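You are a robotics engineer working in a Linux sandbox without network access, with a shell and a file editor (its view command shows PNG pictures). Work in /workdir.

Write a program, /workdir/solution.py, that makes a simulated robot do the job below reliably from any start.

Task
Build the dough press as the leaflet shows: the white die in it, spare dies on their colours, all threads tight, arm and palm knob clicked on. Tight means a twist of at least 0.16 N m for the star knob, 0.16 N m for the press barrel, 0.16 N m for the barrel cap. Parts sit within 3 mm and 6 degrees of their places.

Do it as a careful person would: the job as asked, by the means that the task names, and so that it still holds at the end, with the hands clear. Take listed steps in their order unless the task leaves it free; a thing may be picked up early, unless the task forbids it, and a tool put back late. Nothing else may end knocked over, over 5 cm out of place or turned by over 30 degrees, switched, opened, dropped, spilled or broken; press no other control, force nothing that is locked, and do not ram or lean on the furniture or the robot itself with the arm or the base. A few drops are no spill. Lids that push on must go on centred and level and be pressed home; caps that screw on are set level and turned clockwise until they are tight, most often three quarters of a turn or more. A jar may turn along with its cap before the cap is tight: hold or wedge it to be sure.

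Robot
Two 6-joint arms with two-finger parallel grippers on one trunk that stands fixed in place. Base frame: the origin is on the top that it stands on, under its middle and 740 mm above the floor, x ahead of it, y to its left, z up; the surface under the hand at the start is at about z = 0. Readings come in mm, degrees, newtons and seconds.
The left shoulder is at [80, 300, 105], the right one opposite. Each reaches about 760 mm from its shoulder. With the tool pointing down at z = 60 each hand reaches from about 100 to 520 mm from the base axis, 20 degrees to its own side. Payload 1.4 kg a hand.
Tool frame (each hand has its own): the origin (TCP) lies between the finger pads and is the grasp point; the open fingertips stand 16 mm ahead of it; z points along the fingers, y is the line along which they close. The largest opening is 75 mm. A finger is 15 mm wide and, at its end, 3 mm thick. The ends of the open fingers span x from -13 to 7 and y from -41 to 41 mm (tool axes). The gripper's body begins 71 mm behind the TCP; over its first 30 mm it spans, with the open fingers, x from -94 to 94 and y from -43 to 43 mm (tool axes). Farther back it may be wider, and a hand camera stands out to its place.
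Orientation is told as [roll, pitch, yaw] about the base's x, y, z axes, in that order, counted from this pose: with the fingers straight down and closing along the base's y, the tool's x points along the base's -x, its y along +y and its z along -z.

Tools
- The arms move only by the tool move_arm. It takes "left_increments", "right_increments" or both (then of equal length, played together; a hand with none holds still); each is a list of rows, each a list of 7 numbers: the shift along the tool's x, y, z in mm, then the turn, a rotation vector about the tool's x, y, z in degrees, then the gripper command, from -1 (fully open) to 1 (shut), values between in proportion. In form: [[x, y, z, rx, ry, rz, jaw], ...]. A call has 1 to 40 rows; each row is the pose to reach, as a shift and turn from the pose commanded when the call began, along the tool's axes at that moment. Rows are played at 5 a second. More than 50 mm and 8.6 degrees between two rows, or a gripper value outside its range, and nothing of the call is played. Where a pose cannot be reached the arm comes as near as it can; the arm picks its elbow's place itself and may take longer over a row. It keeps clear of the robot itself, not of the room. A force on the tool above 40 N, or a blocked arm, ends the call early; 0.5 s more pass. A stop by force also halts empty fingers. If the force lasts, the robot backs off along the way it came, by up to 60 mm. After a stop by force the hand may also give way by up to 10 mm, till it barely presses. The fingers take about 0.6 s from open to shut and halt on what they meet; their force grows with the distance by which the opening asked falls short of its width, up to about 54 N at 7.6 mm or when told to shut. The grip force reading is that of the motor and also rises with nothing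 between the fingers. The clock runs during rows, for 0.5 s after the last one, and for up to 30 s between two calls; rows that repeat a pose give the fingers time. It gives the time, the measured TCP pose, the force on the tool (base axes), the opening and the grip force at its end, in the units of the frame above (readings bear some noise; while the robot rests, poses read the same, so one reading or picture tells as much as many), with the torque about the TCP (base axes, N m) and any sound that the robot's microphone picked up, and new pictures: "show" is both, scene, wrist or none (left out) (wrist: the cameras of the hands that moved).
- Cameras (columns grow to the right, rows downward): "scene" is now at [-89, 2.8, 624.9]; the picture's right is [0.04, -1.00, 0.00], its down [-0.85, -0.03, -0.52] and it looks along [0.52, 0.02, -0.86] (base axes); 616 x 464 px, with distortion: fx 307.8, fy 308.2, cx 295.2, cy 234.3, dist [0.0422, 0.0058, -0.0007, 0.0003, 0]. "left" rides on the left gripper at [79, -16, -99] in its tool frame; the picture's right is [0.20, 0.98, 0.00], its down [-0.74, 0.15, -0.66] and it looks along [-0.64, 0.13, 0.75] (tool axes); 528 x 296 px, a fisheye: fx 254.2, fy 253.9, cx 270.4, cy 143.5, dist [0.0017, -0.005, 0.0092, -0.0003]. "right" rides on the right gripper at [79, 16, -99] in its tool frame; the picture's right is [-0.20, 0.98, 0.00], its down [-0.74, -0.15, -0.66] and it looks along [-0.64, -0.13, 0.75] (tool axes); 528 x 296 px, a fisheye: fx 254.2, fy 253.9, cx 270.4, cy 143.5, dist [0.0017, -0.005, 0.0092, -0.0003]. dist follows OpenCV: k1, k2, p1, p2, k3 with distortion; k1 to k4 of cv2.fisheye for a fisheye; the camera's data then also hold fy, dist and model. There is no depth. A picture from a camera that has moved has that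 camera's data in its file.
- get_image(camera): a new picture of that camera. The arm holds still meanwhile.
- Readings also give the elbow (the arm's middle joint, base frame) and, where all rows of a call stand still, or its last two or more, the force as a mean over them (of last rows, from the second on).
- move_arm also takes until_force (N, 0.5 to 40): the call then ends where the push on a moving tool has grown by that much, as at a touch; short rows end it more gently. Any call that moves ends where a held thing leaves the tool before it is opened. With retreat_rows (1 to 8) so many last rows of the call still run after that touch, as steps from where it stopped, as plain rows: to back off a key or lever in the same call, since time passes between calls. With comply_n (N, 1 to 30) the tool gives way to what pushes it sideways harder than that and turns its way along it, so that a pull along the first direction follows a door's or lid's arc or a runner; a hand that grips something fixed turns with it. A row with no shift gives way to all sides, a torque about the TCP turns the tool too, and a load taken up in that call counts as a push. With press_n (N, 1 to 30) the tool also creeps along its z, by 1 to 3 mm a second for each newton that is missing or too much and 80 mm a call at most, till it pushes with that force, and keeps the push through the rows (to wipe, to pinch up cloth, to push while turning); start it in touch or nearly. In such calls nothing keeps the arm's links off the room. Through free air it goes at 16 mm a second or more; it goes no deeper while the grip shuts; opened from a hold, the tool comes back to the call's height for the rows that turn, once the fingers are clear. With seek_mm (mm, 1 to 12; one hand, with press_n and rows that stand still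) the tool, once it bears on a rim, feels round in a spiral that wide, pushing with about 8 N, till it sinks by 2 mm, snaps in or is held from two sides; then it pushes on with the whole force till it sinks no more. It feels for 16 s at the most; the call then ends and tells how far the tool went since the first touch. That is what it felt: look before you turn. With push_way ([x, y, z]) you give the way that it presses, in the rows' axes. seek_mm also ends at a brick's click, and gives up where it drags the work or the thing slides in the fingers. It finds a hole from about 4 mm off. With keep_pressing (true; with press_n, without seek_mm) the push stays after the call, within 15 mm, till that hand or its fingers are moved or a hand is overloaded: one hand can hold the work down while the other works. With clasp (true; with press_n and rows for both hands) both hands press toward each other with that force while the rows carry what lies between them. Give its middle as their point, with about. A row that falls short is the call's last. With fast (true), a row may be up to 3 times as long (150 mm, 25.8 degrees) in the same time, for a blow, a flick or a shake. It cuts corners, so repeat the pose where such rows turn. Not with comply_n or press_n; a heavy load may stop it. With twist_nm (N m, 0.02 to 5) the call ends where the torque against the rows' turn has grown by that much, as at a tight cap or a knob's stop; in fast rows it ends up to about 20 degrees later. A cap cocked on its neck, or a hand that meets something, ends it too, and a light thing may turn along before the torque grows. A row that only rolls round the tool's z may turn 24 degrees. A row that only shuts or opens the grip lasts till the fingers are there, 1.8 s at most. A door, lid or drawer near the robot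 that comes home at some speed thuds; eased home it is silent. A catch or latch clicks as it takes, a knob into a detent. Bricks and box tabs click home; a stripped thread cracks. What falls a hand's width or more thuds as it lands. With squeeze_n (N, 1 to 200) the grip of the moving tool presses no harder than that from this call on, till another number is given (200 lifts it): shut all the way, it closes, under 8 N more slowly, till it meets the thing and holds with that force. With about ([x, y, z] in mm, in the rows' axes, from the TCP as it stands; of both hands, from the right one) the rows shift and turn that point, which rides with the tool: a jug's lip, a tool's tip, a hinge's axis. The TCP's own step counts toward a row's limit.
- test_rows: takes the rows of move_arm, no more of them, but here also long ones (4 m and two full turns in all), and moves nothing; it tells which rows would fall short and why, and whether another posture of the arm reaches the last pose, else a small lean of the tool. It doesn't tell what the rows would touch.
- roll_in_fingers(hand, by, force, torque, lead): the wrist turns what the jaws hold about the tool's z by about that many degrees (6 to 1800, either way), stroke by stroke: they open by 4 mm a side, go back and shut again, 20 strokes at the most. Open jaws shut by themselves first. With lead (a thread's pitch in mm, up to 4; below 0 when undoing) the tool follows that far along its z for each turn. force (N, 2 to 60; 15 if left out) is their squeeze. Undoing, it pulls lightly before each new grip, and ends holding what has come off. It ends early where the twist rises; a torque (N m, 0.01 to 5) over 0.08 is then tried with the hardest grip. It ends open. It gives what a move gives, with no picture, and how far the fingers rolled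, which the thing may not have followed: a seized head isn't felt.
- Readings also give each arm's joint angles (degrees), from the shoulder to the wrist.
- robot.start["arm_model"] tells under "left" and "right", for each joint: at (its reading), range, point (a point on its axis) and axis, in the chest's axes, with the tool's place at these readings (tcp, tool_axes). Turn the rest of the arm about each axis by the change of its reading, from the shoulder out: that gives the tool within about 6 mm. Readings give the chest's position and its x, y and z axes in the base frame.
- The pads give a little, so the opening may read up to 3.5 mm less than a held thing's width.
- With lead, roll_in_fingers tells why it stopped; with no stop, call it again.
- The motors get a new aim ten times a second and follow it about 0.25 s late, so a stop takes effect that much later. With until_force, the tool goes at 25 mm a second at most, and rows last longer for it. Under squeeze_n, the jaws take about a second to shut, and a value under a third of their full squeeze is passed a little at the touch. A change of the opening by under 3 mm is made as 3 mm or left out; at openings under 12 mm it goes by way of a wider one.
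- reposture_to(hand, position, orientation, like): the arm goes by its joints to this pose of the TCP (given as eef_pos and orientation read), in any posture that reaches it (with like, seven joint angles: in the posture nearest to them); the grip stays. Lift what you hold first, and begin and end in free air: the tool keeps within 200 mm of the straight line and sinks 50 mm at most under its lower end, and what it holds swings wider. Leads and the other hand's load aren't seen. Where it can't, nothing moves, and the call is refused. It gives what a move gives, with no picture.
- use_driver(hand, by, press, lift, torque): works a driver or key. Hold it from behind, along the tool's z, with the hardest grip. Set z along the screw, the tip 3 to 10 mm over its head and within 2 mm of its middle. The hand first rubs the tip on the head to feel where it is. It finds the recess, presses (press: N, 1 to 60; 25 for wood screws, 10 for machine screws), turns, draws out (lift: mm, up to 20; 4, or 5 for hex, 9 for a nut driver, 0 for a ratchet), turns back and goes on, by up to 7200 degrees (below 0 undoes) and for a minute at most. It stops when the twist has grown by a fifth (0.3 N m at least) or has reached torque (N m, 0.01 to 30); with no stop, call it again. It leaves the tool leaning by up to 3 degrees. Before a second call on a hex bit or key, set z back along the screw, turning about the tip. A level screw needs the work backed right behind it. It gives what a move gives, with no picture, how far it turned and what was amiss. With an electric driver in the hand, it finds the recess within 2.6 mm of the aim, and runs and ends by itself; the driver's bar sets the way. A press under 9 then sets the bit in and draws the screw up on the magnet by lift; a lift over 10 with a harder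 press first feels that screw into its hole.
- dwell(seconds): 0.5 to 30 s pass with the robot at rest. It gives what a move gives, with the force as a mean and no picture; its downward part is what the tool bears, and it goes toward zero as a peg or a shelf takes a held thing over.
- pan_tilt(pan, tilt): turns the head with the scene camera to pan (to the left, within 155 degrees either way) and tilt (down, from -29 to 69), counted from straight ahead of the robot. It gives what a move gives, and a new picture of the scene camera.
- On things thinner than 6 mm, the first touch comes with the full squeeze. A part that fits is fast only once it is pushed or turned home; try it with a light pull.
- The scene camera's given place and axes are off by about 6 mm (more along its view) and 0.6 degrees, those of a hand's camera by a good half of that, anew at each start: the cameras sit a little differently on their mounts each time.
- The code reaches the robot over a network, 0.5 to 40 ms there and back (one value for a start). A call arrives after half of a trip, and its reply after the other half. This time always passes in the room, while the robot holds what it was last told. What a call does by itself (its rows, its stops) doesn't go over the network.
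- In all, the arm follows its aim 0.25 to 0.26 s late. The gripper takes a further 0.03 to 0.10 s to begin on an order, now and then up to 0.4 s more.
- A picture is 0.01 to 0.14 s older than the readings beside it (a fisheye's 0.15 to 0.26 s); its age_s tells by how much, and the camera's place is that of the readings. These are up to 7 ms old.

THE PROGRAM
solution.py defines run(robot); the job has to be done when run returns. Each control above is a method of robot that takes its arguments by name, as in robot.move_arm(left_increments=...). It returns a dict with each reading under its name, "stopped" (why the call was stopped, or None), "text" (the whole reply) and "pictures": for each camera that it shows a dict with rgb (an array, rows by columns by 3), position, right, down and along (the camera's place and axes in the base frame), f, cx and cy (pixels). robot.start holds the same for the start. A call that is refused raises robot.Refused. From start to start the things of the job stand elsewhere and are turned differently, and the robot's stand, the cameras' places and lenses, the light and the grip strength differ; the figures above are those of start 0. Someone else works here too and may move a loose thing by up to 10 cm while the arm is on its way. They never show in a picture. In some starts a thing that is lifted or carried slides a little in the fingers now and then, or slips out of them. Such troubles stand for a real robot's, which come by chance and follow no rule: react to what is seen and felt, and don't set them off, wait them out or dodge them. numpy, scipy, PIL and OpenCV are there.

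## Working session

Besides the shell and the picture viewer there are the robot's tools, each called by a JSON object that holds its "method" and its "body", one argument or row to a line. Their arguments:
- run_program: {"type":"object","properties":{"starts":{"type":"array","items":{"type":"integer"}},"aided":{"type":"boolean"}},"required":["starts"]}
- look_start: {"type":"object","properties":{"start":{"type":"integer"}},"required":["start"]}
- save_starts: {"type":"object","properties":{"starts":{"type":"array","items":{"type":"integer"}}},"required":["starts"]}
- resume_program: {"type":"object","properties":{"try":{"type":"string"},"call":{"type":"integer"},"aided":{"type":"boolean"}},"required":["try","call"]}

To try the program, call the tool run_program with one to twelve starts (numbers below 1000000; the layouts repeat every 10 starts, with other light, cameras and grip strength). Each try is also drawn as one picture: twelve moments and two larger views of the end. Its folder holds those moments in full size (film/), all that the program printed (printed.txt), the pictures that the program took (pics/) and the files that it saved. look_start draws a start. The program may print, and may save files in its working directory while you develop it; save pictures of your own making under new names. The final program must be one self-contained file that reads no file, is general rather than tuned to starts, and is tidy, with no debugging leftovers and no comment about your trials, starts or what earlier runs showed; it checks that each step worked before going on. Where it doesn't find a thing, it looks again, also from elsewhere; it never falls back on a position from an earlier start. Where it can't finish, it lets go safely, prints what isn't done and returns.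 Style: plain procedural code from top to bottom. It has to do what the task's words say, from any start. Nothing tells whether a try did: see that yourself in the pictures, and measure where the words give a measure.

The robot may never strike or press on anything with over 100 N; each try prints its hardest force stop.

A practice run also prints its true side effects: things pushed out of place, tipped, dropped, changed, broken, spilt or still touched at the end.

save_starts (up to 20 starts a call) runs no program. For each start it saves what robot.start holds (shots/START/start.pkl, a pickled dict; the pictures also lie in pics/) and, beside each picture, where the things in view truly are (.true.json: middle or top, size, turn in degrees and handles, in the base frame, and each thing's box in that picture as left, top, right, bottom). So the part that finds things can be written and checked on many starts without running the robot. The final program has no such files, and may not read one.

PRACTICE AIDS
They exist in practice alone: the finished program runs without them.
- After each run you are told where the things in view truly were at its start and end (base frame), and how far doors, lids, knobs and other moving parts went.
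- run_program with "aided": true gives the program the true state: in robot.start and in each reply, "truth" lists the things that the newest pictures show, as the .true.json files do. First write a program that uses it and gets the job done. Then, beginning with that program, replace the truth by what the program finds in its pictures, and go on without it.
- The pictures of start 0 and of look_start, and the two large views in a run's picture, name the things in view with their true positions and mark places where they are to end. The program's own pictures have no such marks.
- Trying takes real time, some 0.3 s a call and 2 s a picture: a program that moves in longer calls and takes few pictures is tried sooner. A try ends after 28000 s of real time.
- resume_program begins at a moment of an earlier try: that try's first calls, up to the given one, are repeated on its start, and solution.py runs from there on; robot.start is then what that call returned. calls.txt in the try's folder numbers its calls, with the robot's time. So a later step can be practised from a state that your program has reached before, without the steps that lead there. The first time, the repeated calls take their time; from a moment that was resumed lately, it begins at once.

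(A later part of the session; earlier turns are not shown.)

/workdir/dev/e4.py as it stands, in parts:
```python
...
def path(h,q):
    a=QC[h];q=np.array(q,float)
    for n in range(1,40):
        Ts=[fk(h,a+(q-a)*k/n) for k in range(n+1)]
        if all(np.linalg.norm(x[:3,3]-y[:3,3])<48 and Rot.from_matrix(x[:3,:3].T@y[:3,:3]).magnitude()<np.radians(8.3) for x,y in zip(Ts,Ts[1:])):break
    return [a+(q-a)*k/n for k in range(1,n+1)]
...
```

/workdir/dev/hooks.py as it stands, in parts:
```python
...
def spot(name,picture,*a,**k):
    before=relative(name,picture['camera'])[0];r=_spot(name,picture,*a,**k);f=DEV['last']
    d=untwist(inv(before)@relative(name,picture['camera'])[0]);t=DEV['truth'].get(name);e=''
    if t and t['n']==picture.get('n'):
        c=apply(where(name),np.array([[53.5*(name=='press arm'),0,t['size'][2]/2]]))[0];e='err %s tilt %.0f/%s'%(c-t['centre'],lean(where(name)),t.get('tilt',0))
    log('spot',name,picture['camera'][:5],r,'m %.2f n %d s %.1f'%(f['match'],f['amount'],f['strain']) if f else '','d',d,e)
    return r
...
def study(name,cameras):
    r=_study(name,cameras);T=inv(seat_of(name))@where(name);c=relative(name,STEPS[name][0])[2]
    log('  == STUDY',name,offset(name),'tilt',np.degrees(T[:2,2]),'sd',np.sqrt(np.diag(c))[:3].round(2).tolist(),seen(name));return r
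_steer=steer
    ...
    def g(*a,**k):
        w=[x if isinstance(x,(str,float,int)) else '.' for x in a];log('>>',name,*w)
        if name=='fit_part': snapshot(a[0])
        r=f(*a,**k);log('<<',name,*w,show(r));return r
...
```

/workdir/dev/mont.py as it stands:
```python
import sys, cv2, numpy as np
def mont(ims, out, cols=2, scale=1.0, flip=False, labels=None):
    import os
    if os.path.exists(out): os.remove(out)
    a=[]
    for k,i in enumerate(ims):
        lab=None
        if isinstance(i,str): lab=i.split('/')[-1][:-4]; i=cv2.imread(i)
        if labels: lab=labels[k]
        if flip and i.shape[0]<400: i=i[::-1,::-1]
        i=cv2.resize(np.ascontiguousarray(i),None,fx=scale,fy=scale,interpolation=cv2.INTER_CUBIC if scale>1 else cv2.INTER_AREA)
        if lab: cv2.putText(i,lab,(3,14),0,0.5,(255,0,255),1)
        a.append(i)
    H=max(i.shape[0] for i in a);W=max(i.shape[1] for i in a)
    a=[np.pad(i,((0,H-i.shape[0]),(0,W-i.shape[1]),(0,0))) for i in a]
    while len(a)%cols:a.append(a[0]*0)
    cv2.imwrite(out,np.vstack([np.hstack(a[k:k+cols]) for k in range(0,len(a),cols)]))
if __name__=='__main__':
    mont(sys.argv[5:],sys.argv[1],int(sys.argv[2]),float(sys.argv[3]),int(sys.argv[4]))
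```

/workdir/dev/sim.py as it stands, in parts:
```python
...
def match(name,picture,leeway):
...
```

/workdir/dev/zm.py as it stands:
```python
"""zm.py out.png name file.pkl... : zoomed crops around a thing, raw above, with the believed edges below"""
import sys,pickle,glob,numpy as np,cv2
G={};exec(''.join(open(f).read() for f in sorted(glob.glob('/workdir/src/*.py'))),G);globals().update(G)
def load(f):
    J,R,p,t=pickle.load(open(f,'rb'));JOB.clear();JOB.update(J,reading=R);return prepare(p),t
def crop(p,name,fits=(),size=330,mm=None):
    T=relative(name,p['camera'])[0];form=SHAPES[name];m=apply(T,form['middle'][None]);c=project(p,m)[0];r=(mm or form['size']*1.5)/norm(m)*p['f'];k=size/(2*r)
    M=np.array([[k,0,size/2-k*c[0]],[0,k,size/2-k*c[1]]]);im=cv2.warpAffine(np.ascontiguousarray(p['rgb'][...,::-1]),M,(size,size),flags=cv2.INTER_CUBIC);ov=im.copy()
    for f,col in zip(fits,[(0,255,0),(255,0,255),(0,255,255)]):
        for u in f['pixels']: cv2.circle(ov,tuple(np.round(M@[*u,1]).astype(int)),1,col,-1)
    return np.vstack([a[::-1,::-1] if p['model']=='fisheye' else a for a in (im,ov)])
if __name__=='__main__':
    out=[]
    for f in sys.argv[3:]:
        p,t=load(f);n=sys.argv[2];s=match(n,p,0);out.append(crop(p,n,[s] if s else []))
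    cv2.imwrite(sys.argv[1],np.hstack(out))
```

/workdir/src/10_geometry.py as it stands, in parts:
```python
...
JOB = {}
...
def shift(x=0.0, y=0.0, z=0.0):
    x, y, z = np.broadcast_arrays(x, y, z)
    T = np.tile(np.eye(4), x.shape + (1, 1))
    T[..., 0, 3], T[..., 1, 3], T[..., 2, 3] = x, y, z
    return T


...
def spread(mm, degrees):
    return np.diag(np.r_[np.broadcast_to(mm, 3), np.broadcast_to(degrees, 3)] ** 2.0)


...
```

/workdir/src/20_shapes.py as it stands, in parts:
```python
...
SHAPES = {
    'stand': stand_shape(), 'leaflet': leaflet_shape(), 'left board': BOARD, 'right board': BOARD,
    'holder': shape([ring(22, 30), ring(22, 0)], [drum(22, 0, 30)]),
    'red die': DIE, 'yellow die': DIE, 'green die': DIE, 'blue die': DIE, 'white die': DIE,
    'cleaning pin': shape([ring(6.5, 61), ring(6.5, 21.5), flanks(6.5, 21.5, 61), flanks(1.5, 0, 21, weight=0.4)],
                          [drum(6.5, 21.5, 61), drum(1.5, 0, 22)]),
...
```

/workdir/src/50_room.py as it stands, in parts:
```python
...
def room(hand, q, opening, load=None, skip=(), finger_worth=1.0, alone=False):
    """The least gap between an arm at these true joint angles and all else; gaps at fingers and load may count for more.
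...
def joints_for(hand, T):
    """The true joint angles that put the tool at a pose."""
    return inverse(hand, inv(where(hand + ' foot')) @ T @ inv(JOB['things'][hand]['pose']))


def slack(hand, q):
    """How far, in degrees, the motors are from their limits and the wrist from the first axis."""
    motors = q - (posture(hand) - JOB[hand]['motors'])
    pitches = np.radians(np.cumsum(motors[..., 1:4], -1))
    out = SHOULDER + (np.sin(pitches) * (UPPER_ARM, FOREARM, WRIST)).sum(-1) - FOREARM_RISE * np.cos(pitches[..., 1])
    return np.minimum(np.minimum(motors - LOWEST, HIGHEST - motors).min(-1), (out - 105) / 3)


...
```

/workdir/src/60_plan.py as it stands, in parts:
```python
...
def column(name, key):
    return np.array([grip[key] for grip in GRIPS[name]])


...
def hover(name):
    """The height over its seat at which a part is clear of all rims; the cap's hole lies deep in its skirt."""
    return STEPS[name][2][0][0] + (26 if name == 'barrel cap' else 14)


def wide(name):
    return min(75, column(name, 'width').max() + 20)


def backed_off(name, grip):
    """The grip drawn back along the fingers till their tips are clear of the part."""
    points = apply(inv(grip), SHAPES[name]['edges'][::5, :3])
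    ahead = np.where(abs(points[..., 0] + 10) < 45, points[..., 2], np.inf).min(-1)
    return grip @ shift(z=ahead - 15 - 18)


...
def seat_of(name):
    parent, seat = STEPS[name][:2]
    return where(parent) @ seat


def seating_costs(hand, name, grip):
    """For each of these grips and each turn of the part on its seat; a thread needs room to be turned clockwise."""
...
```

```bash
cd /workdir; R=runs/019_start202; grep "STUDY" $R/log.txt | grep -v "die\|star\|barrel" | sed 's/== STUDY//; s/sd.*c=/ c=/;  s/(call.*//' | cut -c1-110;  grep "STUDY white" $R/log.txt| sed 's/== STUDY//; s/sd.*c=/ c=/;  s/(call.*//' | cut -c1-110; grep "spot stand" $R/log.txt | awk 'NR%25==0' | sed 's/ d \[.*\] err/ err/' | cut -c1-100; sed -n '/^\[260 /,/^\[296 /p' $R/log.txt | grep "plan\|spot press\|>>\|TROU" | cut -c1-140
```

```text
[212 338s]    cleaning pin [-2.4 -0.3 35.9] tilt [ 0.1 -0.7]  c=[325.0, 125.0, 85.0] yaw 100.0 tilt 3 
[215 340s]    cleaning pin [-0.   1.1 24.2] tilt [-0.  -0.5]  c=[327.0, 123.0, 72.0] yaw 100.0 tilt 3 
[219 344s]    cleaning pin [ 0.4 -1.7 20.8] tilt [0.  0.1]  c=[325.0, 123.0, 69.0] yaw 100.0 tilt 3 
[221 346s]    cleaning pin [-0.  -1.5 20.7] tilt [0.  0.2]  c=[325.0, 123.0, 69.0] yaw 100.0 tilt 3 
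[223 348s]    cleaning pin [ 0.1 -1.  20.8] tilt [-0.1  0.2]  c=[326.0, 123.0, 69.0] yaw 100.0 tilt 3 
[225 351s]    cleaning pin [-0.6 -0.9 20.7] tilt [0.1 0.4]  c=[326.0, 123.0, 69.0] yaw 100.0 tilt 3 
[228 353s]    cleaning pin [-0.3  1.1 10. ] tilt [0.3 0.4]  c=[328.0, 123.0, 58.0] yaw 100.0 tilt 3 
[233 359s]    cleaning pin [-0.3  0.6 -1.1] tilt [-0.5 -0.7]  c=[326.0, 124.0, 48.0] yaw 100.0 tilt 0 
[247 386s]    drip cup [ 1.  -1.7 21.8] tilt [-0.4  0.7]  c=[317.0, 205.0, 51.0] yaw 90.0 tilt 1 
[250 388s]    drip cup [-0.7 -1.9  7.1] tilt [0.5 0.2]  c=[316.0, 206.0, 36.0] yaw 90.0 tilt 0 
[254 392s]    drip cup [0.7 0.  1.2] tilt [-0.2 -0. ]  c=[318.0, 205.0, 30.0] yaw 89.0 tilt 0 
[259 398s]    drip cup [ 1.1 -0.2  0.5] tilt [-1.3  0.2]  c=[318.0, 205.0, 29.0] yaw 89.0 tilt 0 
[306 482s]    press arm [-1.9 -2.2 39.7] tilt [ 0.4 -0.7]  c=[316.0, 243.0, 145.0] yaw -91.0 tilt 0 
[309 485s]    press arm [-2.   0.7 27.4] tilt [ 0.  -0.1]  c=[320.0, 243.0, 133.0] yaw -90.0 tilt 1 
[314 490s]    press arm [ 0.5  0.7 21.1] tilt [-0.1  0.7]  c=[320.0, 241.0, 127.0] yaw -90.0 tilt 1 
[317 492s]    press arm [-0.2  0.2 11.7] tilt [-0.5  0.6]  c=[318.0, 241.0, 118.0] yaw -91.0 tilt 0 
[320 495s]    press arm [-0.6 -0.9  6.7] tilt [ 0.1 -0.1]  c=[318.0, 242.0, 112.0] yaw -91.0 tilt 1 
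[329 506s]    press arm [-0.3 -0.6 -0.4] tilt [0.  0.7]  c=[319.0, 242.0, 105.0] yaw -90.0 tilt 0 
[609 1082s]    plunger [ 1.2 -3.9 89. ] tilt [0.6 1.1]  c=[316.0, 205.0, 266.0] yaw -7.0 tilt 1 
[612 1085s]    plunger [ 0.1 -0.5 74.3] tilt [0.2 0.4]  c=[319.0, 207.0, 252.0] yaw -6.0 tilt 0 
[617 1090s]    plunger [ 0.3  1.1 70.3] tilt [-0.7 -0.9]  c=[319.0, 207.0, 248.0] yaw -6.0 tilt 2 
[619 1093s]    plunger [ 0.7 -0.4 64.9] tilt [-0.6  0.8]  c=[319.0, 206.0, 242.0] yaw -6.0 tilt 1 
[624 1101s]    plunger [ 0.   0.8 -0.8] tilt [ 0.1 -0.1]  c=[320.0, 206.0, 180.0] yaw -6.0 tilt 0 
[737 1334s]    palm knob [-3.4  4.  35.4] tilt [-1.6  2.1]  c=[313.0, 209.0, 274.0] yaw -141.0 tilt 3 
[740 1337s]    palm knob [ 0.7  1.5 14.3] tilt [ 0.1 -0.6]  c=[319.0, 208.0, 253.0] yaw -141.0 tilt 0 
[745 1342s]    palm knob [-1.  -0.2  8.7] tilt [ 0.5 -0. ]  c=[318.0, 205.0, 248.0] yaw -141.0 tilt 1 
[755 1354s]    palm knob [-0.4  0.3  1.5] tilt [-0.1 -0.2]  c=[319.0, 206.0, 240.0] yaw -141.0 tilt 0 
[494 832s]    white die [ 0.  -1.7 19.4] tilt [-0.1  0. ]  c=[318.0, 205.0, 135.0] yaw -84.0 tilt 1 
[497 835s]    white die [ 0.7 -0.5  7.7] tilt [-0.6  0.3]  c=[319.0, 205.0, 124.0] yaw -85.0 tilt 1 
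[502 840s]    white die [ 0.3 -0.3  4. ] tilt [ 0.4 -0.1]  c=[319.0, 205.0, 120.0] yaw -84.0 tilt 0 
[504 842s]    white die [ 0.2 -0.6  4. ] tilt [ 0.5 -0.4]  c=[319.0, 205.0, 120.0] yaw -84.0 tilt 0 
[506 845s]    white die [ 0.2 -0.4  3.8] tilt [ 0.8 -0.6]  c=[319.0, 205.0, 120.0] yaw -85.0 tilt 0 
[508 847s]    white die [ 1.1 -0.   3.2] tilt [-0.7 -0.2]  c=[320.0, 205.0, 120.0] yaw -84.0 tilt 0 
[513 852s]    white die [-0.  -0.3  1.1] tilt [-1.9  0.8]  c=[319.0, 206.0, 116.0] yaw -84.0 tilt 0 
[70 117s] spot stand right True m 0.76 n 562 s 0.2 err [ 0.4 -2.2  0.2] tilt 0/0
[146 232s] spot stand right True m 0.66 n 240 s 0.5 err [ 0.1 -2.8  0.2] tilt 0/0
[225 351s] spot stand right True m 0.71 n 447 s 0.3 err [ 0.2 -2.6  0.2] tilt 0/0
[319 495s] spot stand left  True m 0.73 n 160 s 0.6 err [ 0.1 -2.8  0.3] tilt 0/0
[480 804s] spot stand right True m 0.75 n 167 s 2.8 err [-1.  -2.9  0.3] tilt 0/0
[593 1057s] spot stand right True m 0.77 n 140 s 1.0 err [-0.8 -2.7  0.3] tilt 0/0
[656 1148s] spot stand right True m 0.77 n 258 s 1.3 err [-0.7 -2.3  0.4] tilt 0/0
[260 398s] >> fit_part press arm
[260 398s] >> plan press arm
[260 398s] << plan press arm ('left', 0, 66, '(259.2 -54.4 8.0 | 0.0 0.0 yaw 60.0)')
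[260 398s] >> grasp press arm left .
[263 406s] spot press arm left  True m 0.82 n 444 s 0.6 d [-0.7  0.5  0.7 -1.1  0.5 -0.9] err [-1.9 -4.5 -0.6] tilt 5/5
[269 414s] >> set_down press arm left .
[271 418s] spot press arm left  True m 0.81 n 348 s 0.6 d [ 0.6 -1.6  0.3 -0.5  0.1  0.9] err [-2.6 -2.9 -0.4] tilt 1/1
[273 422s] >> let_go press arm left . .
[275 426s] >> plan press arm
[275 426s] << plan press arm ('left', 0, 31.6, None)
[275 426s] >> grasp press arm left .
[277 428s] spot press arm left  True m 0.87 n 159 s 0.8 d [ 0.4  0.2 -0.4 -1.   1.5 -0. ] err [-2.1 -1.7 -1.5] tilt 2/0
[283 436s] >> line_up press arm left
[283 436s] >> put_aside left
[283 436s] >> set_down press arm left .
[285 440s] spot press arm left  True m 0.81 n 161 s 1.1 d [-1.   0.1 -0.2  0.7 -0.3  0.1] err [-0.8 -2.8 -1.5] tilt 1/1
[287 444s] >> let_go press arm left . .
[289 448s] TROUBLE ('press arm',) the press arm cannot be seated with this grip
[289 448s] >> withdraw left
[292 452s] >> withdraw right
[292 452s] >> survey
[295 459s] >> fit_part press arm
[295 459s] >> plan press arm
[295 459s] << plan press arm ('left', 0, 31.6, None)
[295 459s] >> grasp press arm left .
```

```bash
cd /workdir; cat > /tmp/a.py <<'E'
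import sys;sys.path.insert(0,'dev')
from zm import *
np.set_printoptions(precision=1,suppress=True,linewidth=200)
p,t=load('runs/019_start202/v285.pkl')
n='press arm';h='left';g=inv(JOB['things'][n]['pose']);print(g[:3])
def detail(g):
    pose=seat_of(n);at=shift(z=.5)@pose@g;away=shift(z=.5)@pose@backed_off(n,g);P=np.stack([at,(at+away)/2,away,shift(z=hover(n))@at]);q=joints_for(h,P)
    print(q,slack(h,q),room(h,q,wide(n),skip=[n],finger_worth=5,alone=True))
detail(g)
print(seating_costs(h,n,column(n,'pose')).min(1)[:18])
for k in (8,9): detail(column(n,'pose')[k])
p,t=load('runs/019_start203/v317.pkl') if 0 else (0,0)
E
OMP_NUM_THREADS=1 python3 /tmp/a.py;  sed -n '/^\[294 /,/^\[313 /p' runs/019_start203/log.txt | grep -v "spot st" | cut -c1-170
```

```text
[[ 1.  -0.  -0.  -0.8]
 [-0.  -1.   0.   0. ]
 [-0.   0.  -1.  19. ]]
[[ -7.9  -0.7 108.5  73.1  90.4  81.2]
 [ -7.9  -0.8 105.7  76.   90.4  81.2]
 [ -7.9  -0.7 102.7  78.9  90.4  81.2]
 [ -7.9  -0.5  99.5  82.   90.4  81.2]] [ 8.7  5.8  2.9 -0.2] [58.8 60.  60.  60. ]
[1000.  1000.  1000.  1000.  1000.  1000.  1000.  1000.     4.6    4.7 1000.  1000.  1000.  1000.  1000.  1000.  1000.  1000. ]
[[ 11.1  -0.5 108.6  72.8  89.8 -79.8]
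 [ 11.1  -0.6 105.7  75.9  89.8 -79.8]
 [ 11.1  -0.5 102.5  78.9  89.8 -79.8]
 [ 11.1  -0.3  99.7  81.6  89.8 -79.8]] [9.1 6.  2.9 0.2] [57. 60. 60. 60.]
[[ -7.9  -0.7 108.9  72.8  90.1  81.2]
 [ -7.9  -0.8 105.9  75.9  90.1  81.2]
 [ -7.9  -0.7 102.8  78.9  90.1  81.2]
 [ -7.9  -0.6  99.9  81.7  90.1  81.2]] [9.1 6.  2.9 0.2] [57. 60. 60. 60.]
[294 418s] SCAN scene camera {'palm knob': None}
[294 418s] >> fit_part green die
[294 418s] SNAP green die
[294 418s] >> plan green die
[294 418s] << plan green die ('left', 20, 46, None)
[294 418s] >> fold_napkin .
[295 425s]    move r 12 {'fast': True} [ 345.7 -298.3  524.5] e [ -1. -35.  93.  16.  89.   1.] F [-0.4, 1.4, -2.7] [-0.08, 0.07, 0.06] op 74.9 
[296 430s]    move l 19 {'fast': True} [578.6 430.6  80.7] e [-14.  33.  77.  29.  88.   4.] F [-10.1, -2.4, -2.9] [0.04, -0.08, -0.13] op 44.1 
[297 433s]    move l 12 {'fast': False} [581.3 434.2  16.8] e [-14.  38.  86.  16.  89.   4.] F [-1.0, -1.5, 5.3] [-0.01, 0.09, -0.11] op 44.1 
[298 437s]    move l 1 {'fast': False, 'squeeze_n': 20} [584.4 433.   18.1] e [-14.  38.  86.  15.  88.   4.] F [0.9, 0.1, 5.4] [0.05, 0.12, -0.02] op 1.9 
[299 439s]    move l 7 {'fast': False} [580.9 430.3  64.2] e [-14.  36.  77.  28.  88.   4.] F [-0.2, -0.4, -3.9] [0.01, -0.09, 0.03] op 1.9 
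[300 441s]    move l 7 {'fast': False} [588.4 490.9  74.4] e [-21.  40.  68.  31.  84.  -1.] F [-10.5, -5.0, -1.8] [0.06, -0.06, 0.09] op 1.9 
[301 443s]    move l 7 {'fast': False} [587.4 491.7  42. ] e [-21.  42.  72.  26.  84.  -2.] F [0.8, 0.3, 2.8] [-0.06, 0.09, 0.09] op 1.9 
[302 444s]    move l 1 {'fast': False, 'squeeze_n': 200} [587.7 490.3  42.8] e [-21.  42.  72.  26.  84.  -2.] F [1.8, -0.7, 3.3] [-0.03, 0.09, 0.07] op 55.1 
[303 446s]    move l 8 {'fast': False} [591.3 489.   99.1] e [-21.  42.  59.  39.  84.  -1.] F [-7.2, -1.7, -2.8] [0.04, -0.06, -0.1] op 55.1 
[303 446s] >> survey
[304 449s]    move l 12 {'fast': True} [344.1 297.3 518.5] e [ -1. -36.  95.  15.  87.   3.] F [0.0, 2.7, 3.8] [0.07, 0.16, -0.02] op 55.1 
[305 450s]    pan_ r 0 {'pan': 25.0, 'tilt': 58.0} [ 344.8 -298.6  526.5] e [ -1. -35.  93.  16.  89.   1.] F [0.2, 1.1, -0.9] [-0.04, 0.14, 0.06] op 74.9 
[306 453s]    pan_ r 0 {'pan': 1.9155030966413822, 'tilt': 57.0} [ 344.6 -298.7  526.8] e [ -1. -35.  93.  16.  89.   1.] F [0.4, 0.4, -1.3] [-0.06, 0.09, 0.04] op 74.9 
[306 453s] << survey 
[306 453s] << fold_napkin . 
[306 453s] >> plan green die
[306 453s] << plan green die ('left', 10, 46, None)
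[306 453s] >> grasp green die left .
[307 460s]    move l 17 {'fast': True} [583.8 369.   45.8] e [-15.  60.  36.  80.  79. 108.] F [-12.6, -3.3, -2.3] [0.11, -0.05, -0.08] op 74.9 
[308 460s] spot green die left  True m 0.86 n 56 s 1.9 d [ 6.9  2.5  0.1  0.3 -0.4  0. ] err [-2.1  6.1 -0.2] tilt 1/0
[309 461s]    move l 3 {'fast': False} [588.5 372.5  37.7] e [-15.  62.  32.  82.  78. 108.] F [-4.1, -1.3, 1.0] [0.08, 0.02, -0.07] op 66.1 
[310 463s]    move l 6 {'fast': False} [585.5 366.6  18.6] e [-15.  62.  38.  77.  78. 109.] F [-3.9, -0.3, 0.0] [-0.02, -0.1, 0.01] op 65.7 
[311 464s]    move l 3 {'fast': False} [590.8 368.3  18.4] e [-15.  62.  38.  76.  79. 109.] F [-11.3, -1.4, -0.2] [-0.11, 0.05, -0.07] op 66.1 
[312 465s]    move l 1 {'fast': False, 'squeeze_n': 200} [595.1 369.4  21.5] e [-15.  62.  38.  75.  79. 109.] F [3.6, 2.5, 1.6] [-0.06, 0.04, -0.05] op 44.1 
[312 465s] << grasp green die left . True
[312 465s] TROUBLE ('green die',) a pose is beyond the left arm
[312 465s] >> withdraw left
[313 466s]    move l 1 {'fast': False} [595.2 369.3  21.7] e [-15.  62.  37.  76.  79. 109.] F [4.1, 1.2, 1.4] [-0.03, 0.07, -0.05] op 44.1 
```

```bash
cd /workdir; export OMP_NUM_THREADS=1; R=runs/019_start202; grep "spot star" $R/log.txt | sed 's/ d \[.*\] err/ err/' | cut -c1-100 | head -12; python3 dev/zm.py /tmp/c.png 'star knob' $R/v332.pkl $R/v343.pkl $R/v477.pkl $R/v478.pkl 2>&1 | tail -1; ls $R/v33* $R/v34*.pkl | tr '\n' ' '
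```

```text
[333 516s] spot star knob left  True m 0.65 n 78 s 1.4 err [-2.3 -2.4 -0.6] tilt 2/0
[342 532s] spot star knob left  True m 0.69 n 62 s 1.0 err [ 0.1 -2.9 -0.3] tilt 2/2
[343 532s] spot star knob right True m 0.87 n 18 s 1.5 err [-0.7 -2.9  4.5] tilt 3/2
[345 535s] spot star knob left  True m 0.63 n 62 s 10.0 err [-2.  -2.5  1.7] tilt 1/0
[346 535s] spot star knob right True m 0.68 n 19 s 0.6 err [-0.9 -1.7  4.3] tilt 0/0
[350 541s] spot star knob left  True m 0.65 n 62 s 8.6 err [-1.7 -3.   1.2] tilt 1/1
[351 541s] spot star knob right True m 0.69 n 16 s 0.7 err [-0.7 -2.5  4.4] tilt 1/1
[353 544s] spot star knob right None m 0.91 n 11 s 1.1 err [-1.  -2.5  4.8] tilt 1/0
[355 546s] spot star knob right True m 0.62 n 21 s 0.4 err [-0.6 -2.3  4.5] tilt 1/0
[357 549s] spot star knob right True m 0.80 n 16 s 0.0 err [-0.3 -1.8  4.5] tilt 1/0
[359 552s] spot star knob left  True m 0.66 n 62 s 14.1 err [-1.4 -2.9  1.7] tilt 1/0
[360 552s] spot star knob right True m 0.63 n 23 s 0.5 err [-0.1 -3.7  2.3] tilt 3/0
FileNotFoundError: [Errno 2] No such file or directory: 'runs/019_start202/v332.pkl'
runs/019_start202/v330.jpg runs/019_start202/v330.pkl runs/019_start202/v333.jpg runs/019_start202/v333.pkl runs/019_start202/v342.pkl runs/019_start202/v343.pkl runs/019_start202/v345.pkl runs/019_start202/v346.pkl 
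```

```bash
cd /workdir; export OMP_NUM_THREADS=1; R=runs/019_start202; python3 dev/zm.py /tmp/c.png 'star knob' $R/v333.pkl $R/v342.pkl $R/v346.pkl $R/v477.pkl $R/v478.pkl 2>&1 | tail -1; python3 -c "
import pickle
t=pickle.load(open('$R/v755.pkl','rb'))[3]
for k,v in t.items(): print(k,v['size'],v['centre'])"
```

```text
stand [270.0, 150.0, 120.0] [282.0, 236.0, 60.0]
green die [46.0, 46.0, 12.0] [239.0, 204.0, 18.0]
white die [46.0, 46.0, 12.0] [319.0, 206.0, 116.0]
red die [46.0, 46.0, 12.0] [243.0, 336.0, 18.0]
blue die [46.0, 46.0, 12.0] [239.0, 138.0, 18.0]
yellow die [46.0, 46.0, 12.0] [241.0, 270.0, 18.0]
drip cup [52.0, 52.0, 34.0] [317.0, 205.0, 29.0]
cleaning pin [13.0, 13.0, 61.0] [325.0, 124.0, 48.0]
plunger [46.0, 46.0, 115.0] [319.0, 206.0, 180.0]
press arm [139.0, 66.0, 20.0] [319.0, 242.0, 105.0]
star knob [36.0, 36.0, 19.0] [320.0, 295.0, 117.0]
barrel [60.0, 60.0, 85.0] [318.0, 205.0, 150.0]
barrel cap [60.0, 60.0, 16.0] [318.0, 205.0, 188.0]
palm knob [40.0, 40.0, 34.0] [319.0, 206.0, 240.0]
leaflet [420.0, 193.0, 265.0] [586.0, 248.0, 133.0]
right board [250.0, 250.0, 8.0] [310.0, -56.0, 4.0]
left board [250.0, 250.0, 30.0] [311.0, 554.0, 15.0]Traceback (most recent call last):
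  File "<string>", line 4, in <module>
    for k,v in t.items(): print(k,v['size'],v['centre'])
                                  ~^^^^^^^^
KeyError: 'size'
```

View /tmp/c.png

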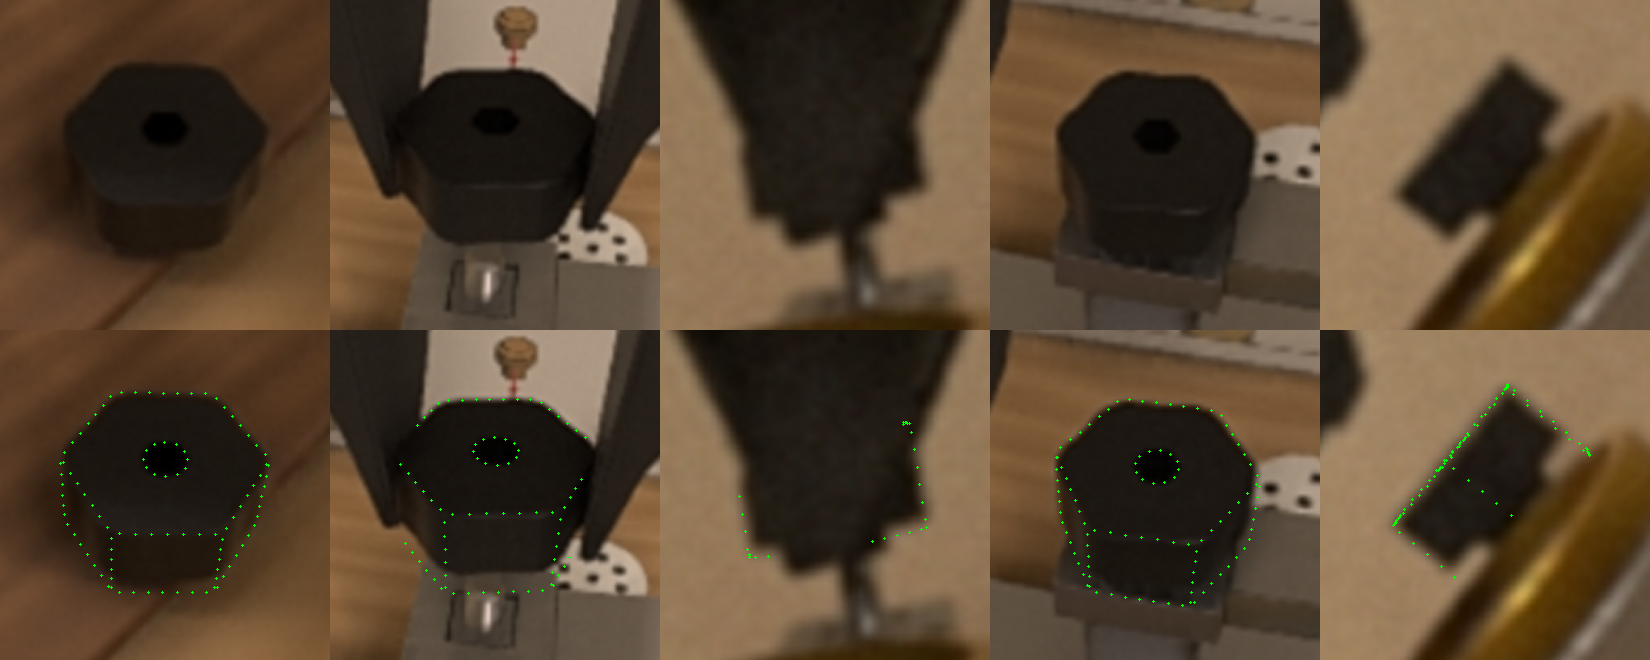

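```bash
cd /workdir; export OMP_NUM_THREADS=1; R=runs/019_start202; grep "spot drip\|spot palm\|spot clean" $R/log.txt | sed 's/ d \[.*\] err/ err/' | cut -c1-90 | awk 'NR%2==0 || /palm/'; cat > /tmp/a.py <<'E'
import sys;sys.path.insert(0,'dev')
from zm import *
out=[]
for a in sys.argv[2:]:
    n,k=a.rsplit(':',1);p,t=load(f'{sys.argv[1]}/v{int(k):03d}.pkl');spot('stand',p);s=match(n,p,spread(.7,.7));out.append(crop(p,n,[s] if s else [],size=280,mm=min(SHAPES[n]['size']*1.3,55)))
cv2.imwrite('/tmp/c.png',np.hstack(out))
E
cp /tmp/a.py dev/zn.py; python3 dev/zn.py $R 'drip cup:249' 'drip cup:250' 'palm knob:736' 'palm knob:740' 'palm knob:755' 'cleaning pin:215'
```

```text
[211 338s] spot cleaning pin left  True m 0.77 n 19 s 0.1 err [ 1.  -3.5 -2.4] tilt 0/3
[214 340s] spot cleaning pin left  True m 0.76 n 19 s 0.2 err [-0.6 -2.4 -0.9] tilt 0/3
[218 344s] spot cleaning pin left  True m 0.77 n 19 s 0.3 err [-1.1 -2.8 -0.3] tilt 0/3
[221 346s] spot cleaning pin right True m 0.78 n 20 s 0.0 err [-1.  -2.3 -0.2] tilt 0/3
[225 351s] spot cleaning pin right True m 0.84 n 20 s 0.2 err [-1.3 -1.7 -0.2] tilt 1/3
[228 353s] spot cleaning pin right True m 0.80 n 17 s 0.0 err [-1.3 -2.2  0.1] tilt 1/3
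[233 359s] spot cleaning pin right True m 0.77 n 47 s 0.9 err [-0.4 -2.8 -1. ] tilt 1/0
[246 386s] spot drip cup left  True m 0.70 n 125 s 0.1 err [-1.4 -3.   0.7] tilt 1/1
[249 388s] spot drip cup left  True m 0.72 n 122 s 4.4 err [-0.5 -2.7  0.7] tilt 1/0
[253 392s] spot drip cup left  True m 0.74 n 125 s 1.7 err [-0.6 -2.8  0.6] tilt 0/0
[258 398s] spot drip cup left  True m 0.73 n 151 s 0.5 err [-1.1 -2.8  1.4] tilt 1/0
[727 1318s] spot palm knob left  True m 0.59 n 89 s 0.8 err [-2.2 -5.7 -1.4] tilt 2/0
[736 1334s] spot palm knob left  True m 0.72 n 66 s 2.4 err [ 1.1 -2.2 -0.4] tilt 3/3
[737 1334s] spot palm knob right True m 0.63 n 80 s 0.6 err [ 0.3 -2.  -0.2] tilt 3/3
[739 1337s] spot palm knob left  True m 0.72 n 66 s 0.0 err [-0.3 -2.1 -0.2] tilt 1/0
[740 1337s] spot palm knob right True m 0.60 n 69 s 0.2 err [-0.1 -2.1 -0.3] tilt 1/0
[744 1342s] spot palm knob left  True m 0.74 n 66 s 0.0 err [ 0.2 -1.2 -0.7] tilt 1/1
[745 1342s] spot palm knob right True m 0.57 n 69 s 0.2 err [ 0.2 -1.2 -0.9] tilt 1/1
[754 1354s] spot palm knob left  True m 0.74 n 90 s 0.5 err [-0.1 -1.9 -0.3] tilt 0/0
[755 1354s] spot palm knob right True m 0.71 n 86 s 0.2 err [-0.4 -1.7 -0.1] tilt 0/0
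```

View /tmp/c.png

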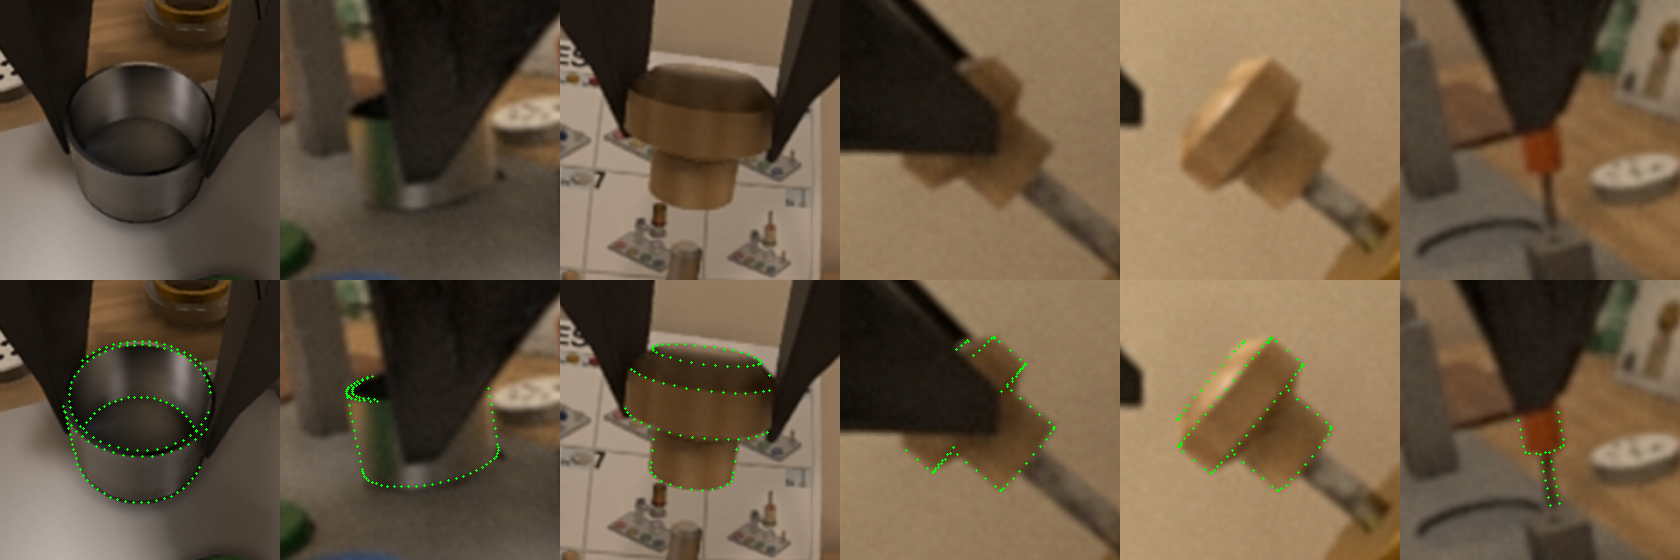

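```bash
cd /workdir/dev; cat t15.py; cat lib.py | head -20; for s in 200 201; do grep "TROUBLE\|other arm" ../runs/019_start$s/log.txt | cut -c1-260 | head -7; done; OMP_NUM_THREADS=1 python3 t15.py 2>&1 | tail -20
```

```text
from lib import *
def gaps(ql,qr,n=3):
    a,ra=arm_balls('left',np.array(ql,float),44);b,rb=arm_balls('right',np.array(qr,float),75)
    d=norm(a[:,None]-b[None],axis=-1)-ra[:,None]-rb[None]
    for k in np.argsort(d.ravel())[:n]: i,j=np.unravel_index(k,d.shape);print('  ',i,j,round(d[i,j]),a[i].round(),b[j].round())
gaps([54,-20,139,61,92,-78],[75,-11,126,20,85,3])
print('contact');gaps([61,2,120,59,91,-30],[57,-31,140,26,92,-2])
print('201/64');gaps([64,-2,123,58,91,-57],[67,-30,140,26,79,-6])
print('201/100');gaps([62,15,105,61,91,6],[30,-20,129,50,50,-60])
print('200/56');gaps([65,-20,141,61,101,-77],[61,-12,120,29,71,-11])
print(LINKS,BULK)
import glob,pickle,sys,time,json,os
for _f in sorted(glob.glob('/workdir/src/*.py')): exec(compile(open(_f).read(),_f,'exec'))
from mont import mont
np.set_printoptions(precision=2,suppress=True,linewidth=200)
TRUE={'dough press stand':'stand','dough press leaflet':'leaflet','die board':'left board','press parts board':'right board','steel drip cup':'drip cup','press plunger':'plunger','press barrel':'barrel',**{c+' press die':c+' die' for c in('red','yellow','green','blue','white')}}
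def truths(r): return {TRUE.get(t['name'],t['name']):t for t in r.get('truth',[])}
def true_pose(n,t):
    R=turn('z',t['yaw']+(90 if n=='leaflet' else 0));c=t['centre']
    if n in('stand','leaflet','left board','right board'): return shift(c[0],c[1],0)@R
    return shift(*c)@R@shift(-53.5*(n=='press arm'),0,-t['size'][2]/2)
def load(run):
    L=pickle.load(open(glob.glob(f'/workdir/runs/{run}*/log.pkl')[0],'rb'));out=[];last=None
    for k,l in enumerate(L):
        r=l[2]
        if 'left_eef_pos' in r:last=r
        for c,p in r.get('pictures',{}).items(): out.append(dict(p,cam=c,r=last,k=k+1,truth=truths(r)))
    return out
def draw(pic,fits,k=2,flip=True):
    im=cv2.resize(np.ascontiguousarray(pic['rgb'][...,::-1]),None,fx=k,fy=k,interpolation=cv2.INTER_CUBIC)
    for f in filter(None,fits):
[27 61s]    move l 6 {'fast': False} [192.  193.   45.3] e [ 54. -20. 139.  61.  92. -78.] F [1.0, -0.3, 2.8] [0.07, 0.1, 0.07] op 44.0 left hand out of reach, approached as far as the arm can: row 2 (row 2: the arm would meet the other arm; short by 4.0 mm an
[27 61s] TROUBLE ('red die',) the left arm stopped: a pose was out of reach
[28 61s] TROUBLE ('left',) it found no way there; nothing moved
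[31 65s]    move l 17 {'fast': True} [191.4 192.8  45.2] e [ 55. -20. 139.  61.  92. -78.] F [1.7, 1.2, -1.6] [-0.01, 0.06, 0.0] op 44.0 left hand out of reach, approached as far as the arm can: row 1 (row 1: the arm would meet the other arm; short by 20.0 mm 
[31 65s] TROUBLE () the left arm stopped: a pose was out of reach
[33 67s]    move l 9 {'fast': True} [191.6 192.9  45.2] e [ 55. -20. 139.  61.  92. -78.] F [1.2, 0.8, -0.4] [-0.02, 0.03, -0.01] op 44.0 left hand out of reach, approached as far as the arm can: row 1 (row 1: the arm would meet the other arm; short by 10.0 mm
[33 67s] TROUBLE ('red die',) the left arm stopped: a pose was out of reach
[53 103s]    move r 16 {'fast': True} [218.5 -81.8 103.7] e [ 57. -31. 140.  26.  92.  -2.] F [20.3, -16.3, 3.1] [1.79, 1.94, -0.31] op 72.5 right hand out of reach, approached as far as the arm can: row 12 (row 12: the arm would meet the other arm; short by 5
[53 103s] TROUBLE ('yellow die',) the right arm stopped: a pose was out of reach
[64 131s]    move r 16 {'fast': True} [145.9 -44.5  98.6] e [ 67. -30. 140.  26.  79.  -6.] F [1.6, -0.3, 4.3] [-0.09, 0.06, -0.08] op 74.9 right hand out of reach, approached as far as the arm can: row 13 (row 13: the arm would meet the other arm; short by 4.
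[64 131s] TROUBLE ('yellow die',) the right arm stopped: a pose was out of reach
[65 132s]    move l 1 {'fast': False} [191.3 106.4  49.7] e [ 64.  -2. 124.  58.  91. -57.] F [0.8, 0.8, 1.5] [-0.01, -0.06, 0.06] op 44.2 left hand out of reach, approached as far as the arm can: row 1 (row 1: the arm would meet the other arm; short by 9.0 mm
[65 132s] TROUBLE ('left',) the left arm stopped: a pose was out of reach
[70 137s]    move l 16 {'fast': True} [191.3 106.6  49.4] e [ 64.  -2. 124.  58.  91. -57.] F [0.0, 0.5, 0.2] [-0.02, -0.03, 0.05] op 44.2 left hand out of reach, approached as far as the arm can: row 1 (row 1: the arm would meet the other arm; short by 32.0 m
   15 18 30 [197. 111. 215.] [144.  35. 226.]
   15 22 34 [197. 111. 215.] [178.  17. 212.]
   15 53 34 [197. 111. 215.] [187.  29. 183.]
contact
   15 18 30 [219.  14. 217.] [205. -80. 219.]
   15 23 33 [219.  14. 217.] [168. -68. 207.]
   15 42 35 [219.  14. 217.] [169. -51. 178.]
201/64
   15 18 21 [197.  19. 223.] [147. -50. 216.]
   15 22 26 [197.  19. 223.] [181. -67. 204.]
   15 21 32 [197.  19. 223.] [213. -73. 202.]
201/100
   15 18 15 [243. -44. 216.] [ 230. -121.  223.]
   15 22 24 [243. -44. 216.] [ 269. -126.  214.]
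   15 53 27 [243. -44. 216.] [ 277. -111.  185.]
200/56
   15 39 16 [156.  93. 204.] [148.  30. 189.]
   15 42 19 [156.  93. 204.] [146.  22. 222.]
   15 37 21 [156.  93. 204.] [150.  35. 169.]
16 32
```

```bash
cd /workdir; for s in 200 201 202 203; do echo $s; grep -B2 "let_go.* die left \(stand\|press\)" runs/019_start$s/log.txt | grep -A1 "move l" | grep -v "^--" | awk '/move l/{printf "%s %s %s %s  ", $1, $8,$9,$10} /want/{print $7,$8,$9,$10,$11,$12}' | cut -c1-100; grep -B1 "<< grasp.*die.*True" runs/019_start$s/log.txt | grep "move" | cut -c1-130; done; python3 - <<'E'
import pickle,glob,numpy as np
np.set_printoptions(precision=2,suppress=True,linewidth=200)
for s in (200,201,202,203):
  F=sorted(glob.glob(f'runs/019_start{s}/snap*.pkl'))
  for f in (F[0],F[-1]):
    J=pickle.load(open(f,'rb'));sd=np.sqrt(np.diag(J['cov']))
    print(s,f[-7:-4],[(J['things'][h+' camera']['pose'][:3,3],sd[J['things'][h+' camera']['rows']][:3]) for h in ('left','right')])
E
```

```text
200
[21 47s]    move l 1 {'fast': False, 'squeeze_n': 200} [361.1 166.7  17.4] e [ 16.  16. 111.  52.  90.  92.] F [0.2, 0.9, 3.9] [0.
[53 104s]    move l 1 {'fast': False, 'squeeze_n': 200} [273.9 293.5  25.6] e [ -7.   9. 121.  59.  86.  29.] F [1.2, 0.1, 3.2] [0
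201
[37 [189.9 173.1 33.2]  -1.5] got [ 0. -0. 2.4]
[38 'squeeze_n': 200} [197.1  [39 [189.9 176.1 58.7]  [86 [190.3 108.5 33.5]  got [ 0.4 -0.7 2.2] ti
[87 'squeeze_n': 200} [194.8  [88 [187.2 109.3 55.  
[21 51s]    move l 1 {'fast': False, 'squeeze_n': 200} [350.2 375.8  26.4] e [-15.  21. 103.  57.  92.   5.] F [1.0, 1.6, 3.5] [-0
[50 92s]    move l 1 {'fast': False, 'squeeze_n': 200} [261.4 376.9  28.3] e [-20.   3. 124.  54.  92.  -0.] F [-0.6, 1.2, 0.2] [-
[97 173s]    move l 1 {'fast': False, 'squeeze_n': 200} [275.4 496.2  25.7] e [-42.  10. 116.  46.  96.  22.] F [0.7, 2.5, 5.4] [-
202
[33 [241.7 332.6 32.4]  got [ 0.9 -0.1 0.4] tilt
[34 'squeeze_n': 200} [234.3  [35 [240.6 328.8 55.9]  [66 [242.5 332.5 33.9]  got [ 0.1 0.7 -0.9] ti
[67 'squeeze_n': 200} [238.  [68 [242.2 334.3 56.6]  [93 [240.9 266.6 32.5]  -1.5] got [ 0.8 -0.2 2.
[94 'squeeze_n': 200} [245.8  [95 [239.5 267.3 57.5]  [120 [239. 200.7 33.  -1.5] got [ 0.2 -0.9 1.7
[121 'squeeze_n': 200} [234.8  [122 [241.1 204.8 57.9]  [147 [231.7 141.5 34.4]  -1.5] got [-0.3 -0.
[148 'squeeze_n': 200} [232.3  [149 [224.7 145.6 57.3]  [195 [240.7 134. 35.7]  -1.5] got [ 0.1 -0.3
[196 'squeeze_n': 200} [240.  [197 [247.1 135.4 57.4]  [509 [318.9 201.3 132.5]  got [1.3 0.3 3.2] t
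[510 'squeeze_n': 200} [324.9  [511 [314.5 199.3 160.2]  
[21 48s]    move l 1 {'fast': False, 'squeeze_n': 200} [435.9 420.5  24.6] e [-17.  26.  95.  56. 108.  92.] F [5.9, 1.0, -0.2] [-
[53 97s]    move l 1 {'fast': False, 'squeeze_n': 200} [242.6 333.3  33.1] e [-29. -13. 139.  57.  84.  78.] F [-0.8, 0.7, 9.3] [0
[79 131s]    move l 1 {'fast': False, 'squeeze_n': 200} [312.1 554.6  28.1] e [-45.  33.  84.  65.  91.  -0.] F [-0.7, -1.2, 0.3] 
[106 173s]    move l 1 {'fast': False, 'squeeze_n': 200} [419.4 589.7  27.6] e [-33.  46.  63.  72.  93. -93.] F [1.9, 0.8, 0.9] [
[133 212s]    move l 1 {'fast': False, 'squeeze_n': 200} [356.3 667.4  29.2] e [-51.  42.  69.  53.  94.   8.] F [-6.8, -9.0, 0.0]
[179 290s]    move l 1 {'fast': False, 'squeeze_n': 200} [238.4 136.8  34. ] e [ 44.  13. 113.  61.  90. -13.] F [-5.0, 3.1, 0.1] 
[489 820s]    move l 1 {'fast': False, 'squeeze_n': 200} [413.7 254.   18.6] e [-3. 33. 89. 65. 82. 56.] F [-1.2, -1.0, 0.6] [0.06
203
[260 [236.8 193.5 33.  -1.5] got [0. 0.5 0.4] tilt
[261 'squeeze_n': 200} [233.1  [262 [236.4 194.4 57.1]  [289 [238.8 126.9 33.  got [0.5 0.5 2.1] til
[290 'squeeze_n': 200} [247.4  [291 [236.8 125.9 55.7]  [330 [243.2 60.5 33.8]  -1.5] got [-0.1 0.1 
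[331 'squeeze_n': 200} [239.8  [332 [248.1 59.4 56.5]  [356 [242.7 -0.1 35.5]  -1.5] got [-0.8 -0.4 
[357 'squeeze_n': 200} [241.5  [358 [241.8 -1. 51.5]  [394 [244.3 -2.2 33.1]  -1.5] got [ 0.5 1. -1.
[395 'squeeze_n': 200} [239.9  [396 [245.9 1.5 51.8]  
[23 52s]    move l 1 {'fast': False, 'squeeze_n': 200} [408.4 147.2  17.1] e [ 29.  36.  83.  63.  89. -43.] F [4.8, -2.7, 1.1] [-
[169 247s]    move l 1 {'fast': False, 'squeeze_n': 200} [393.1 330.2  27. ] e [-16.  25.  99.  61.  79.  67.] F [-4.2, -0.2, -0.4
[247 353s]    move l 1 {'fast': False, 'squeeze_n': 200} [394.4 318.1  28.2] e [  5.  20. 105.  56.  89. -72.] F [1.5, 1.8, 4.2] [
[275 394s]    move l 1 {'fast': False, 'squeeze_n': 200} [255.  417.4  27.5] e [-31.   6. 121.  54.  88.   2.] F [4.7, 2.0, 0.9] [
[312 465s]    move l 1 {'fast': False, 'squeeze_n': 200} [595.1 369.4  21.5] e [-15.  62.  38.  75.  79. 109.] F [3.6, 2.5, 1.6] [
[342 515s]    move l 1 {'fast': False, 'squeeze_n': 200} [314.4 611.5  22.2] e [-46.  32.  86.  59.  86. -72.] F [-5.6, -7.7, 0.0]
[376 570s]    move l 1 {'fast': False, 'squeeze_n': 200} [246.8  -2.3  33.3] e [ 61.  24.  96.  54.  87. -23.] F [-3.9, 5.4, 1.2] 
200 016 [(array([  76.13,  -15.3 , -100.99]), array([0.63, 0.44, 0.58])), (array([ 79.68,  13.93, -96.16]), array([0.61, 0.41, 0.55]))]
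200 048 [(array([  75.88,  -15.5 , -101.09]), array([0.52, 0.32, 0.46])), (array([ 79.88,  13.75, -96.2 ]), array([0.57, 0.36, 0.46]))]
201 016 [(array([ 79.89, -10.66, -99.87]), array([0.63, 0.44, 0.57])), (array([  75.59,   15.62, -100.28]), array([0.63, 0.4 , 0.54]))]
201 091 [(array([ 79.58, -11.  , -99.91]), array([0.49, 0.3 , 0.4 ])), (array([  75.75,   15.59, -100.62]), array([0.61, 0.36, 0.48]))]
202 016 [(array([ 78.93, -14.66, -96.5 ]), array([0.63, 0.42, 0.56])), (array([ 77.86,  17.17, -97.82]), array([0.6 , 0.38, 0.56]))]
202 724 [(array([ 78.71, -14.01, -96.63]), array([0.32, 0.2 , 0.22])), (array([ 77.94,  17.22, -98.19]), array([0.47, 0.23, 0.34]))]
203 016 [(array([ 79.49, -16.13, -97.2 ]), array([0.63, 0.43, 0.56])), (array([ 78.46,  12.  , -98.88]), array([0.62, 0.42, 0.55]))]
203 369 [(array([ 79.03, -16.06, -97.04]), array([0.43, 0.24, 0.32])), (array([ 78.71,  11.82, -99.19]), array([0.52, 0.3 , 0.44]))]
```

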